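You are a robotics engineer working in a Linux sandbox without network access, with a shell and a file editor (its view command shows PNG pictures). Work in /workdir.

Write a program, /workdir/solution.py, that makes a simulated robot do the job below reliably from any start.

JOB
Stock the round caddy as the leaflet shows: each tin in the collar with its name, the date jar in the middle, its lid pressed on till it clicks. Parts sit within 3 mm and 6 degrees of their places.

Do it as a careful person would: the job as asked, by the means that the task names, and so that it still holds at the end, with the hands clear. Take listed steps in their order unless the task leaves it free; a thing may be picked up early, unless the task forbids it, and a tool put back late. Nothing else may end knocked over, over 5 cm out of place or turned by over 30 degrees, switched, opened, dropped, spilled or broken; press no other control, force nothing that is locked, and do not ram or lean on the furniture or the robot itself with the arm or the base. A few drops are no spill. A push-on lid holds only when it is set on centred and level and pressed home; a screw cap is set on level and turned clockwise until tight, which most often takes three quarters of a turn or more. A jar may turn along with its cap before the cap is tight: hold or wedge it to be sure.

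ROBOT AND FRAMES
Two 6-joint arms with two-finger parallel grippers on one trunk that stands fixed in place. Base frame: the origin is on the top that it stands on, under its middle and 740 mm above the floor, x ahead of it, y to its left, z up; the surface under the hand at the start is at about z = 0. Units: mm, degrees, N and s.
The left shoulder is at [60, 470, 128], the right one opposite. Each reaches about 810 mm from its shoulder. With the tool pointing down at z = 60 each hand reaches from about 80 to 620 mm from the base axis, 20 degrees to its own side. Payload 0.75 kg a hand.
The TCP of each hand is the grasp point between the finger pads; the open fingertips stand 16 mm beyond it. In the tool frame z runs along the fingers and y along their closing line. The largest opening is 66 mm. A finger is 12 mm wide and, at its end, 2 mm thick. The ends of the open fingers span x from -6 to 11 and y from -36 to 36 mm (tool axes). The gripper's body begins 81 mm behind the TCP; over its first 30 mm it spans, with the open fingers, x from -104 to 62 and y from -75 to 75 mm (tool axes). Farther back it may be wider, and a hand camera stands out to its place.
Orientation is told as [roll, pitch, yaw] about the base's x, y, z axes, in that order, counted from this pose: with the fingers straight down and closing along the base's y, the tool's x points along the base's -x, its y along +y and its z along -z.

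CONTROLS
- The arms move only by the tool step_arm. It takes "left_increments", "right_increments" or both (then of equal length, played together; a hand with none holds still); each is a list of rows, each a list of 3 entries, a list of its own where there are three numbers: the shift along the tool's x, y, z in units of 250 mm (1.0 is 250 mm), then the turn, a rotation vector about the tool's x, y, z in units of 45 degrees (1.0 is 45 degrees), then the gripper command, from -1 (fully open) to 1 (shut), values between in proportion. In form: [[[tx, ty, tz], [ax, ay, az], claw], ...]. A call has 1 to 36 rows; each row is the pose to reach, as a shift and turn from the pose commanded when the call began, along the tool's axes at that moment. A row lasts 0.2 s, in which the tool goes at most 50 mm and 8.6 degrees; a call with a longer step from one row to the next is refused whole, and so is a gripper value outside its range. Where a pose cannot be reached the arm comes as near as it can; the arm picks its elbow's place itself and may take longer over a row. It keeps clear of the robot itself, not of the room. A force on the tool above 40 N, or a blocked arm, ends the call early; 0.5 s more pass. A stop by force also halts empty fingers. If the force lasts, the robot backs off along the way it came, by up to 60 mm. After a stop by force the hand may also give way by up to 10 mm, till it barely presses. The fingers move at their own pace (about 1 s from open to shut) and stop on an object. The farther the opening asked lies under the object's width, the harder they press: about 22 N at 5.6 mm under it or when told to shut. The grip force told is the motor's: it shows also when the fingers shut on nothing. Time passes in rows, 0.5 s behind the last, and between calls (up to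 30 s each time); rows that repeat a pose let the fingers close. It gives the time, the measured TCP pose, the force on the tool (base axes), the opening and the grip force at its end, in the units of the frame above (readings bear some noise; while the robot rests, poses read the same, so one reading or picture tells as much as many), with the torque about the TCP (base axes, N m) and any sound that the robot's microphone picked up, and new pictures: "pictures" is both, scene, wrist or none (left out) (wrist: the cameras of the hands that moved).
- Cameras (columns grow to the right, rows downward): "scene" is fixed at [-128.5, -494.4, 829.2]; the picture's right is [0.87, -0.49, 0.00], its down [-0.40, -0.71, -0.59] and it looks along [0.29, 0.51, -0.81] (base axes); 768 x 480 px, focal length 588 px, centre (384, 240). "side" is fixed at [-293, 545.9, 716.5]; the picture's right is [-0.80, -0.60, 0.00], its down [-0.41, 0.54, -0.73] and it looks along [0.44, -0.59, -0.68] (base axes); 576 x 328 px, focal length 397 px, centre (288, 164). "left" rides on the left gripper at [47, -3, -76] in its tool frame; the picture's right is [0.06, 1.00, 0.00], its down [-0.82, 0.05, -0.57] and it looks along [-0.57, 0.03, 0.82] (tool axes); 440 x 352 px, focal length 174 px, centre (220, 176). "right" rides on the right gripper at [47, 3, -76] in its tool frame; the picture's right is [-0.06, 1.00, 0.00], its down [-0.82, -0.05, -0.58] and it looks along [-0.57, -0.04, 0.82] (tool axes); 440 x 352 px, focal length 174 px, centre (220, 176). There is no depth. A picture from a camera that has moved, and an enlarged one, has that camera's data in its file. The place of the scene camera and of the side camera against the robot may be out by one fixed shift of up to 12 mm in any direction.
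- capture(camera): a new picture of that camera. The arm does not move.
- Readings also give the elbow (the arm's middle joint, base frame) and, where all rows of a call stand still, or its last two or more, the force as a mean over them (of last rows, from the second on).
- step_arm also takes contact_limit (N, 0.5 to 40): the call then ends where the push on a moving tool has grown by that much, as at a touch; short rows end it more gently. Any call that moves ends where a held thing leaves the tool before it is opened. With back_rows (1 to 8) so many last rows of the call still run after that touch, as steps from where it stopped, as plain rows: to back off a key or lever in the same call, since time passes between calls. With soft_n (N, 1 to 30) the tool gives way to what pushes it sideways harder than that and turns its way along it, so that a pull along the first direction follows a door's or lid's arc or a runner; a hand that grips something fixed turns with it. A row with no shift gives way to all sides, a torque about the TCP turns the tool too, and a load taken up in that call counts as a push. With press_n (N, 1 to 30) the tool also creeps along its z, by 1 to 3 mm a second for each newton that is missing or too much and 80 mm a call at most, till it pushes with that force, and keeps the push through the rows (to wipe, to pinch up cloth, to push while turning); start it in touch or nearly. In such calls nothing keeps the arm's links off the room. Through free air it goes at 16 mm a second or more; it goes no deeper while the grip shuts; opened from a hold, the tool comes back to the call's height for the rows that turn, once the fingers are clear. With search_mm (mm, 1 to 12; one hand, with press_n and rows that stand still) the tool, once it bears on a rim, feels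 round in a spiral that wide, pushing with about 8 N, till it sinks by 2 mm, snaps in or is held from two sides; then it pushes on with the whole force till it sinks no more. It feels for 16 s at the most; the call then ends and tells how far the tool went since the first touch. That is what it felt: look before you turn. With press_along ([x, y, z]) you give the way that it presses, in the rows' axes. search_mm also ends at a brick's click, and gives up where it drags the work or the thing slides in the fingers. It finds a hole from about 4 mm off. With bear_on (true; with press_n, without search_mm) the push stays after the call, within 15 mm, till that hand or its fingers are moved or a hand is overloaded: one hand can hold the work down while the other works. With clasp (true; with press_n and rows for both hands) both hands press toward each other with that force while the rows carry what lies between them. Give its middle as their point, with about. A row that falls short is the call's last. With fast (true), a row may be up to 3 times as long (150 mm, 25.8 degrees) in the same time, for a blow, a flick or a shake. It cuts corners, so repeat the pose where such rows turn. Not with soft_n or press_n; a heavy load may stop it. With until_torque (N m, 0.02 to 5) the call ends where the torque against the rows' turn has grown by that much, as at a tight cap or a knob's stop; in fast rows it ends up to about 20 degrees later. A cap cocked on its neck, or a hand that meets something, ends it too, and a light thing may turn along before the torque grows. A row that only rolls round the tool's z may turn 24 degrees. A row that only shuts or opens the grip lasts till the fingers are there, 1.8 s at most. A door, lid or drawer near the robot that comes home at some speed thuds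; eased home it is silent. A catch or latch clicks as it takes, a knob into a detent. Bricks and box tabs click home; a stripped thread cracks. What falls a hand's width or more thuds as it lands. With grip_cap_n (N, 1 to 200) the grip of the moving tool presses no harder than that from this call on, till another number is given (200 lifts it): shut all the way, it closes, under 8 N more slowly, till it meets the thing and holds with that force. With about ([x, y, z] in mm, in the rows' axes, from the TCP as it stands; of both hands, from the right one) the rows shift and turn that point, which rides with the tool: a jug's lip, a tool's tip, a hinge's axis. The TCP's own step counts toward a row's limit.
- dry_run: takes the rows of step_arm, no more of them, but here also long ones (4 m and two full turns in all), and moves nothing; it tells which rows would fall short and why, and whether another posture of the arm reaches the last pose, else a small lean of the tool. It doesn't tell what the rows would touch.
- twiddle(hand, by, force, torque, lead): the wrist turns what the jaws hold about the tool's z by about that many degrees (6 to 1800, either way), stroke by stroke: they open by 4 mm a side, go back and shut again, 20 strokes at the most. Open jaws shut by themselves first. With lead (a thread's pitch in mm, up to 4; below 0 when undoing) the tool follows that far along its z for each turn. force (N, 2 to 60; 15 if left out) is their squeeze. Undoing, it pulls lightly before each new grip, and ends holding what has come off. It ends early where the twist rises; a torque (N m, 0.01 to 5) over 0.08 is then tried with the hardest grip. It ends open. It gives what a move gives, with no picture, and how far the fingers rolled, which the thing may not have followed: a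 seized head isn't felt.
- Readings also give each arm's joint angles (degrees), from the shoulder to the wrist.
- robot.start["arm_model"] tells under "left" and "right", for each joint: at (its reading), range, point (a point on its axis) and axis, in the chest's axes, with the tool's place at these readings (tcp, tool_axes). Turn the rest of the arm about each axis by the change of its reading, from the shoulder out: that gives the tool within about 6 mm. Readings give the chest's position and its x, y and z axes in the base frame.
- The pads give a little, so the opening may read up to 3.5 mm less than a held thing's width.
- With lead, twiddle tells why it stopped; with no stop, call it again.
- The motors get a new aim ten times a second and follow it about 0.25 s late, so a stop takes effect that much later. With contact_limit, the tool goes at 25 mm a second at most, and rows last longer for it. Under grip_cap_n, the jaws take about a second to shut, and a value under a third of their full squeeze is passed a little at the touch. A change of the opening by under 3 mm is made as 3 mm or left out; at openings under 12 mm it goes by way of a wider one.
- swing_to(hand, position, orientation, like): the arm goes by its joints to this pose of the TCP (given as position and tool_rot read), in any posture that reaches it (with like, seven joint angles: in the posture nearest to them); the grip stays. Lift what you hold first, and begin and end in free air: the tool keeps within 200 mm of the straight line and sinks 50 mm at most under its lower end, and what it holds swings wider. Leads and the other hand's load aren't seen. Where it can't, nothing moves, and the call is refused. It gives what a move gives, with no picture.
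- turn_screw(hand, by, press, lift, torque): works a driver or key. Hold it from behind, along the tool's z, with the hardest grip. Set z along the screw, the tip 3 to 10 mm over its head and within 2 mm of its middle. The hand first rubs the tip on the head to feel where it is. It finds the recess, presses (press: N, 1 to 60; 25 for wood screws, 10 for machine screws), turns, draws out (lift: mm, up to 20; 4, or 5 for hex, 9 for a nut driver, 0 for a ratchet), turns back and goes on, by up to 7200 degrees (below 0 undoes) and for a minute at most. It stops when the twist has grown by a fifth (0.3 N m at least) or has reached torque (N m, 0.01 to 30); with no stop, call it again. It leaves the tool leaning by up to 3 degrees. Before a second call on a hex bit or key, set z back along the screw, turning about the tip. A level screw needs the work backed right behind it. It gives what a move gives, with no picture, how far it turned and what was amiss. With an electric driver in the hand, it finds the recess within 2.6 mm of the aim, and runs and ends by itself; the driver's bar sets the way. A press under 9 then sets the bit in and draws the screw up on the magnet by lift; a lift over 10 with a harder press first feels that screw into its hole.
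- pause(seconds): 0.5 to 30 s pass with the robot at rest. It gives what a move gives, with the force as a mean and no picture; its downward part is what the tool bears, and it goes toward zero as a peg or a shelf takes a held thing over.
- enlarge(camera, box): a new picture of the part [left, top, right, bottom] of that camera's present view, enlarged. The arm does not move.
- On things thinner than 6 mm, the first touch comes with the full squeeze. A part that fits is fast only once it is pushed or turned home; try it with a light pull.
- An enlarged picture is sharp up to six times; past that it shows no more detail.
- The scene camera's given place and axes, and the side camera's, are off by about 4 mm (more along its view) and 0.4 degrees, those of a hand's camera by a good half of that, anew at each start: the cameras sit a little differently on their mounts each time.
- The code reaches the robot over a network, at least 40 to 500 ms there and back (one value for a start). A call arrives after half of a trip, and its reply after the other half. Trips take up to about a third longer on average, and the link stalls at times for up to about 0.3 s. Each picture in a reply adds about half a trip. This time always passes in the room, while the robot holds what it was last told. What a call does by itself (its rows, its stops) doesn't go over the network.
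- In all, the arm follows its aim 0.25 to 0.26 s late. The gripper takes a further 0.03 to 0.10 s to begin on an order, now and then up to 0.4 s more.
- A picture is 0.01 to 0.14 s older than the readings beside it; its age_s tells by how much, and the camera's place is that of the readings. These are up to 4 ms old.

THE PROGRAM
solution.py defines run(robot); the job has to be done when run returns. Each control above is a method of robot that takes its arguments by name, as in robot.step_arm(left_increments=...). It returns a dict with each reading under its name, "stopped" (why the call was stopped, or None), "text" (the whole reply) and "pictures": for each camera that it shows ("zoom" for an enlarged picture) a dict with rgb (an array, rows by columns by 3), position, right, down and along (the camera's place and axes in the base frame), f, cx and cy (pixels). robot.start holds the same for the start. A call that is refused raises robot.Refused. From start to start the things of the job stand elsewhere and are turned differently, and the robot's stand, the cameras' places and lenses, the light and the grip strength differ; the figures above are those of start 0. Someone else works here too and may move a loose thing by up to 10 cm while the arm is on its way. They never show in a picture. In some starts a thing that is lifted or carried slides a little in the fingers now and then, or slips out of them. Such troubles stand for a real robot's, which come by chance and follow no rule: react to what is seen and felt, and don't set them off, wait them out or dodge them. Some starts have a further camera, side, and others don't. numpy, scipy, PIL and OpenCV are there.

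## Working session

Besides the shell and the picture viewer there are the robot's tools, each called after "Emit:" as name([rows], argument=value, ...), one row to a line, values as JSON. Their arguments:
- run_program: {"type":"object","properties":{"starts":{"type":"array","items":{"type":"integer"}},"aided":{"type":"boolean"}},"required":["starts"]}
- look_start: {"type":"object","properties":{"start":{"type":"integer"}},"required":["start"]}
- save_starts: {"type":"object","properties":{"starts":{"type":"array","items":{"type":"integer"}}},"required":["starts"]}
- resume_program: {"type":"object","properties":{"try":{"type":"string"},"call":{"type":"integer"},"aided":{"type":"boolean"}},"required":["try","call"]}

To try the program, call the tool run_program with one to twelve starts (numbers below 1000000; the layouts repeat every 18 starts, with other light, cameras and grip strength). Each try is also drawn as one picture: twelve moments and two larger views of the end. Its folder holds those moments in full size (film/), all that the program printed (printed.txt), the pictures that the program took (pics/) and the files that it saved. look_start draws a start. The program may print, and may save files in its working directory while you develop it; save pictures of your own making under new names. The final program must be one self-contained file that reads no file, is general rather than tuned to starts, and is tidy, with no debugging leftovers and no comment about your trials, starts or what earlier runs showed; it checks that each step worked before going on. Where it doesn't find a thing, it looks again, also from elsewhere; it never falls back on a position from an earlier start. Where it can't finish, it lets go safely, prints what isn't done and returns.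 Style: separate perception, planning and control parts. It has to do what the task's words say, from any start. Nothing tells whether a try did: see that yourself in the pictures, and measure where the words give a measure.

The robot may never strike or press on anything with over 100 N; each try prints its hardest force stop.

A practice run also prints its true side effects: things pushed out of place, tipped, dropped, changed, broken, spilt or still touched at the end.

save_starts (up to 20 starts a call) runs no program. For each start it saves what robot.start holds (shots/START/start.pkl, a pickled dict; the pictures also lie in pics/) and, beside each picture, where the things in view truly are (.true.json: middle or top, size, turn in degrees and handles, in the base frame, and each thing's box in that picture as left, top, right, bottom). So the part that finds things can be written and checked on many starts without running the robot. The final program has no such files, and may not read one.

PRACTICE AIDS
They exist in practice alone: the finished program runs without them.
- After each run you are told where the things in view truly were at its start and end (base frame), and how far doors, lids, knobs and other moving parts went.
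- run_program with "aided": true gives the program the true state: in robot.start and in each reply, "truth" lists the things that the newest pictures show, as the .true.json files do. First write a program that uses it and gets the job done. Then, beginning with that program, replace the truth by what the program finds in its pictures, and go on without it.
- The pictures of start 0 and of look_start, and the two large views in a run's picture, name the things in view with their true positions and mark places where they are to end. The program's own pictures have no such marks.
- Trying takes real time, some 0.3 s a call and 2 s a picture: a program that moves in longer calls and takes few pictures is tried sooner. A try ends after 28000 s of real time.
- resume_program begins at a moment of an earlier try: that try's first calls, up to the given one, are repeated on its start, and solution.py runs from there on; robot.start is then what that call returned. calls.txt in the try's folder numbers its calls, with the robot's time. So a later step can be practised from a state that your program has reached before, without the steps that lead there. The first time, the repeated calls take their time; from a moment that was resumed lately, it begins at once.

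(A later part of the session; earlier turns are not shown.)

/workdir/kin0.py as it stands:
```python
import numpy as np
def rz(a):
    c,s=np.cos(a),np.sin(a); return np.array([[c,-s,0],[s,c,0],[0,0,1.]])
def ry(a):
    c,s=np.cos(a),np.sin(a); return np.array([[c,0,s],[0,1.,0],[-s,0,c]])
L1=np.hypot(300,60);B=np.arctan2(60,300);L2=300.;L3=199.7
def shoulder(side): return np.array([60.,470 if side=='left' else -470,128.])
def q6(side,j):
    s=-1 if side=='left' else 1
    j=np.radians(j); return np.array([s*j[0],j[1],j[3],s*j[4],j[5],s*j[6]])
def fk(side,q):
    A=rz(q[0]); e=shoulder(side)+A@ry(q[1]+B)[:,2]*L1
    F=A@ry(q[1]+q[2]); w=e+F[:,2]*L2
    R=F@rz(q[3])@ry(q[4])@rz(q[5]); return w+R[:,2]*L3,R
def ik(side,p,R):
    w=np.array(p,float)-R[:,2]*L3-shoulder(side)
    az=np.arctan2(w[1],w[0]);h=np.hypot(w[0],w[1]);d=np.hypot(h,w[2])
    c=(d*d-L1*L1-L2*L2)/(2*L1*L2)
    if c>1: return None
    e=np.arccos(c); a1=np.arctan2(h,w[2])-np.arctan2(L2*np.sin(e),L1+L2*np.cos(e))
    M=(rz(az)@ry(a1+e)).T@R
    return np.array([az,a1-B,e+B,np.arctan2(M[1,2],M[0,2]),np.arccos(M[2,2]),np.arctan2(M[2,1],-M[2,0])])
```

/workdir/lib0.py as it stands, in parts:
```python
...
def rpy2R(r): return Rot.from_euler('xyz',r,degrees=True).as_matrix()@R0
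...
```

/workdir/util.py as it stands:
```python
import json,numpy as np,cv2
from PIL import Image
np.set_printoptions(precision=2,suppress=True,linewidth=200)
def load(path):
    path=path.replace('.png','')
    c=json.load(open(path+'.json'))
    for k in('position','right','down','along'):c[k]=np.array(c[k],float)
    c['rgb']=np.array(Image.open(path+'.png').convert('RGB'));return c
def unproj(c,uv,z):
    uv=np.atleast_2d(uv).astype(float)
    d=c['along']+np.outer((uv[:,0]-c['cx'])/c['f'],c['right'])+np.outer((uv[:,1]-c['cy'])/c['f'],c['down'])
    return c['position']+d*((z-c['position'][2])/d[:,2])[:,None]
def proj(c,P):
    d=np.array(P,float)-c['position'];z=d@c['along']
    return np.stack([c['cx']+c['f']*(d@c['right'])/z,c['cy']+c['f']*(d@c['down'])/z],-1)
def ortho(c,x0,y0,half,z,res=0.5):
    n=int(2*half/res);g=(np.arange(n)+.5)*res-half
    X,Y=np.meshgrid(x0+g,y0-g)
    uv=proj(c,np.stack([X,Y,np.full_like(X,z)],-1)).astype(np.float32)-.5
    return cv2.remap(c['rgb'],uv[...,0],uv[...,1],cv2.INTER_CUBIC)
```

View /workdir/v/a.png

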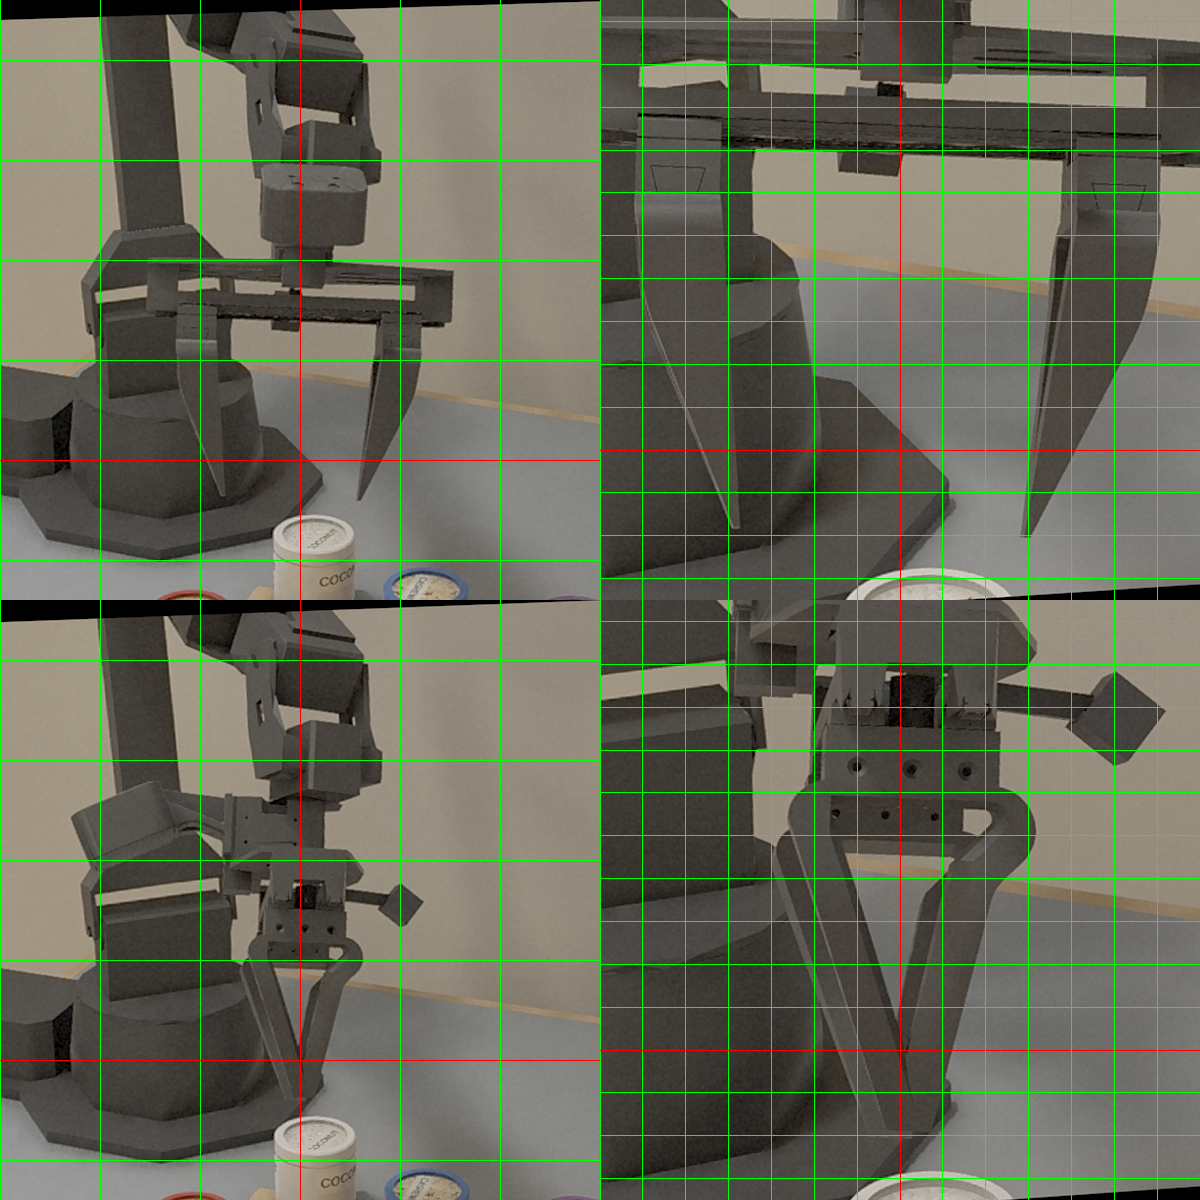

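View /workdir/v/b.png

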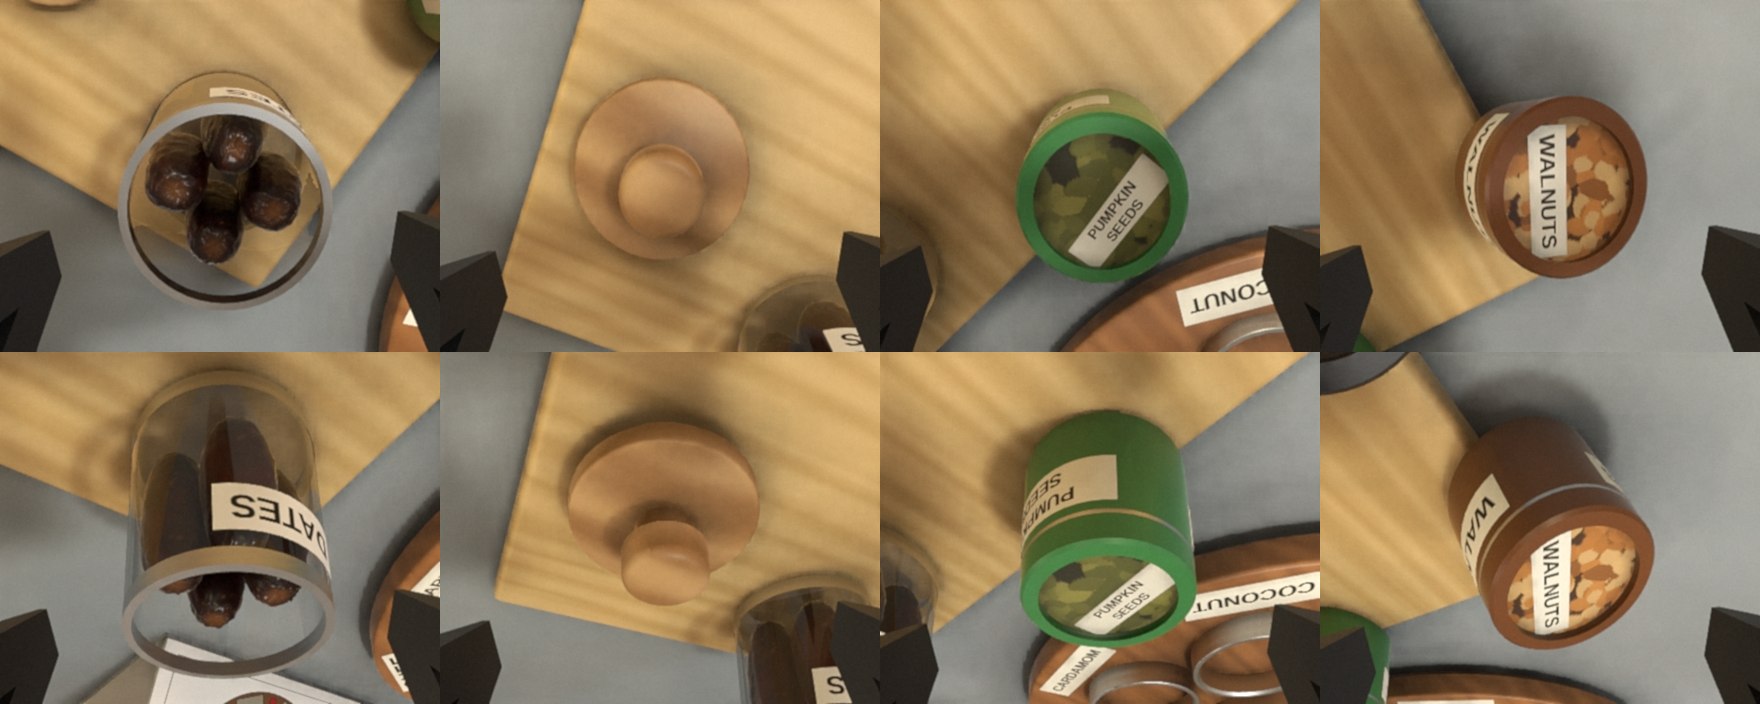

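```bash
cd /workdir; cat > an2.py <<'EOF'
import pickle,numpy as np
from kin0 import *
from lib0 import rpy2R,Rot
np.set_printoptions(precision=2,suppress=True,linewidth=200)
def jac(s,q):
    p,R=fk(s,q);J=np.zeros((6,6))
    for i in range(6):
        d=np.zeros(6);d[i]=1e-5;p2,R2=fk(s,q+d);J[:3,i]=(p2-p)/1e-2;J[3:,i]=Rot.from_matrix(R2@R.T).as_rotvec()/1e-5
    return J
log=pickle.load(open('runs/003_start9/log.pkl','rb'))
for s in('left','right'):
    E=[];T=[];D=[];last=None;tags=[]
    for l in log:
        if l['side']!=s:continue
        o=l['o'];q=ik(s,o[s+'_position'],rpy2R(o[s+'_tool_rot']));qc=ik(s,l['p'],l['R'])
        if qc is None: continue
        E.append(np.degrees((q-qc+np.pi)%(2*np.pi)-np.pi));T.append(jac(s,q).T@np.r_[o[s+'_force'],o[s+'_ft_torque']]);D.append(np.degrees(q-last) if last is not None else 0*q);last=q;tags.append(l['tag'][:3])
    E,T,D,tags=map(np.array,(E,T,D,tags))
    for j in range(6):
        k=np.polyfit(E[:,j],T[:,j],1);k2=np.polyfit(T[:,j],E[:,j],1)
        print(s,j,'Nm/deg',k,'inv',round(1/k2[0],2),'res',np.std(T[:,j]-np.polyval(k,E[:,j])).round(2),end=' | ')
        for t in('vie','350','480','550'):
            m=tags==t;a=E[m&(D[:,j]>.25),j];b=E[m&(D[:,j]<-.25),j]
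            print(t,'+%.2f(%.2f) -%.2f(%.2f)'%(a.mean(),a.std(),b.mean(),b.std()) if len(a) and len(b) else '',end=' ')
        print()
EOF
python3 an2.py 2>/dev/null; python3 - <<'EOF'
from util import *
import pickle
log=pickle.load(open('runs/004_start17/log.pkl','rb'))
ims=[(255*(l['o']['pictures']['left']['rgb']/255.)**.6).astype(np.uint8) for l in log if l['tag']=='fing']
ims=[cv2.resize(ims[i],None,fx=1.25,fy=1.25) for i in(0,2,4)]
Image.fromarray(np.hstack(ims)).save('v/a.png')
EOF
```

```text
left 0 Nm/deg [1.26 0.06] inv 4.28 res 0.26 | vie  350 +-0.24(0.07) -0.18(0.06) 480 +-0.21(0.03) -0.18(0.03) 550 +-0.23(0.04) -0.16(0.04) 
left 1 Nm/deg [-0.43  0.24] inv -10.05 res 1.78 | vie +-0.73(0.21) -1.48(0.19) 350 +-1.11(0.07) -0.90(0.11) 480 +-0.77(0.22) -1.63(0.05) 550 +-0.57(0.70) -2.07(0.08) 
left 2 Nm/deg [5.78 0.11] inv 12.67 res 3.02 | vie +-0.20(0.27) -0.24(0.40) 350 +-0.14(0.24) -0.65(0.12) 480 +-0.39(0.07) -0.42(0.28) 550 +-0.44(0.28) -0.49(0.51) 
left 3 Nm/deg [0.09 0.01] inv 15.1 res 0.14 | vie  350  480  550  
left 4 Nm/deg [-5.16  0.17] inv -20.84 res 2.53 | vie +-0.17(0.30) -0.07(0.20) 350 +-0.47(0.08) --0.04(0.18) 480 +-0.29(0.09) -0.20(0.07) 550 +-0.26(0.26) -0.30(0.13) 
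left 5 Nm/deg [ 0.1 -0. ] inv 0.35 res 0.03 | vie +-0.31(0.14) --0.09(0.39) 350 +-0.17(0.08) -0.36(0.07) 480 +-0.10(0.03) -0.40(0.03) 550 +-0.09(0.04) -0.40(0.04) 
right 0 Nm/deg [ 0.96 -0.12] inv 7.09 res 0.28 | vie  350 +-0.06(0.07) -0.26(0.06) 480 +-0.08(0.04) -0.28(0.04) 550 +-0.08(0.04) -0.23(0.04) 
right 1 Nm/deg [-1.04  0.77] inv -7.73 res 2.21 | vie +-0.31(0.14) -1.67(0.10) 350 +-0.62(0.11) -1.11(0.12) 480 +-0.36(0.06) -1.92(0.03) 550 +0.13(0.74) -2.40(0.14) 
right 2 Nm/deg [6.67 1.96] inv 11.49 res 3.27 | vie +-0.43(0.19) -0.31(0.13) 350 +-0.38(0.15) -0.61(0.14) 480 +-0.71(0.15) -0.48(0.24) 550 +-1.03(0.29) -0.02(0.49) 
right 3 Nm/deg [ 0.02 -0.  ] inv 55.45 res 0.14 | vie  350  480  550  
right 4 Nm/deg [-6.01  1.88] inv -20.38 res 2.84 | vie +-0.11(0.11) -0.23(0.10) 350 +-0.20(0.12) -0.28(0.12) 480 +-0.06(0.10) -0.53(0.09) 550 +0.10(0.12) -0.68(0.16) 
right 5 Nm/deg [ 0.1  -0.02] inv 0.51 res 0.03 | vie +0.10(0.16) -0.43(0.11) 350 +0.12(0.10) -0.49(0.09) 480 +-0.03(0.04) -0.42(0.04) 550 +-0.14(0.04) -0.29(0.05) 
```

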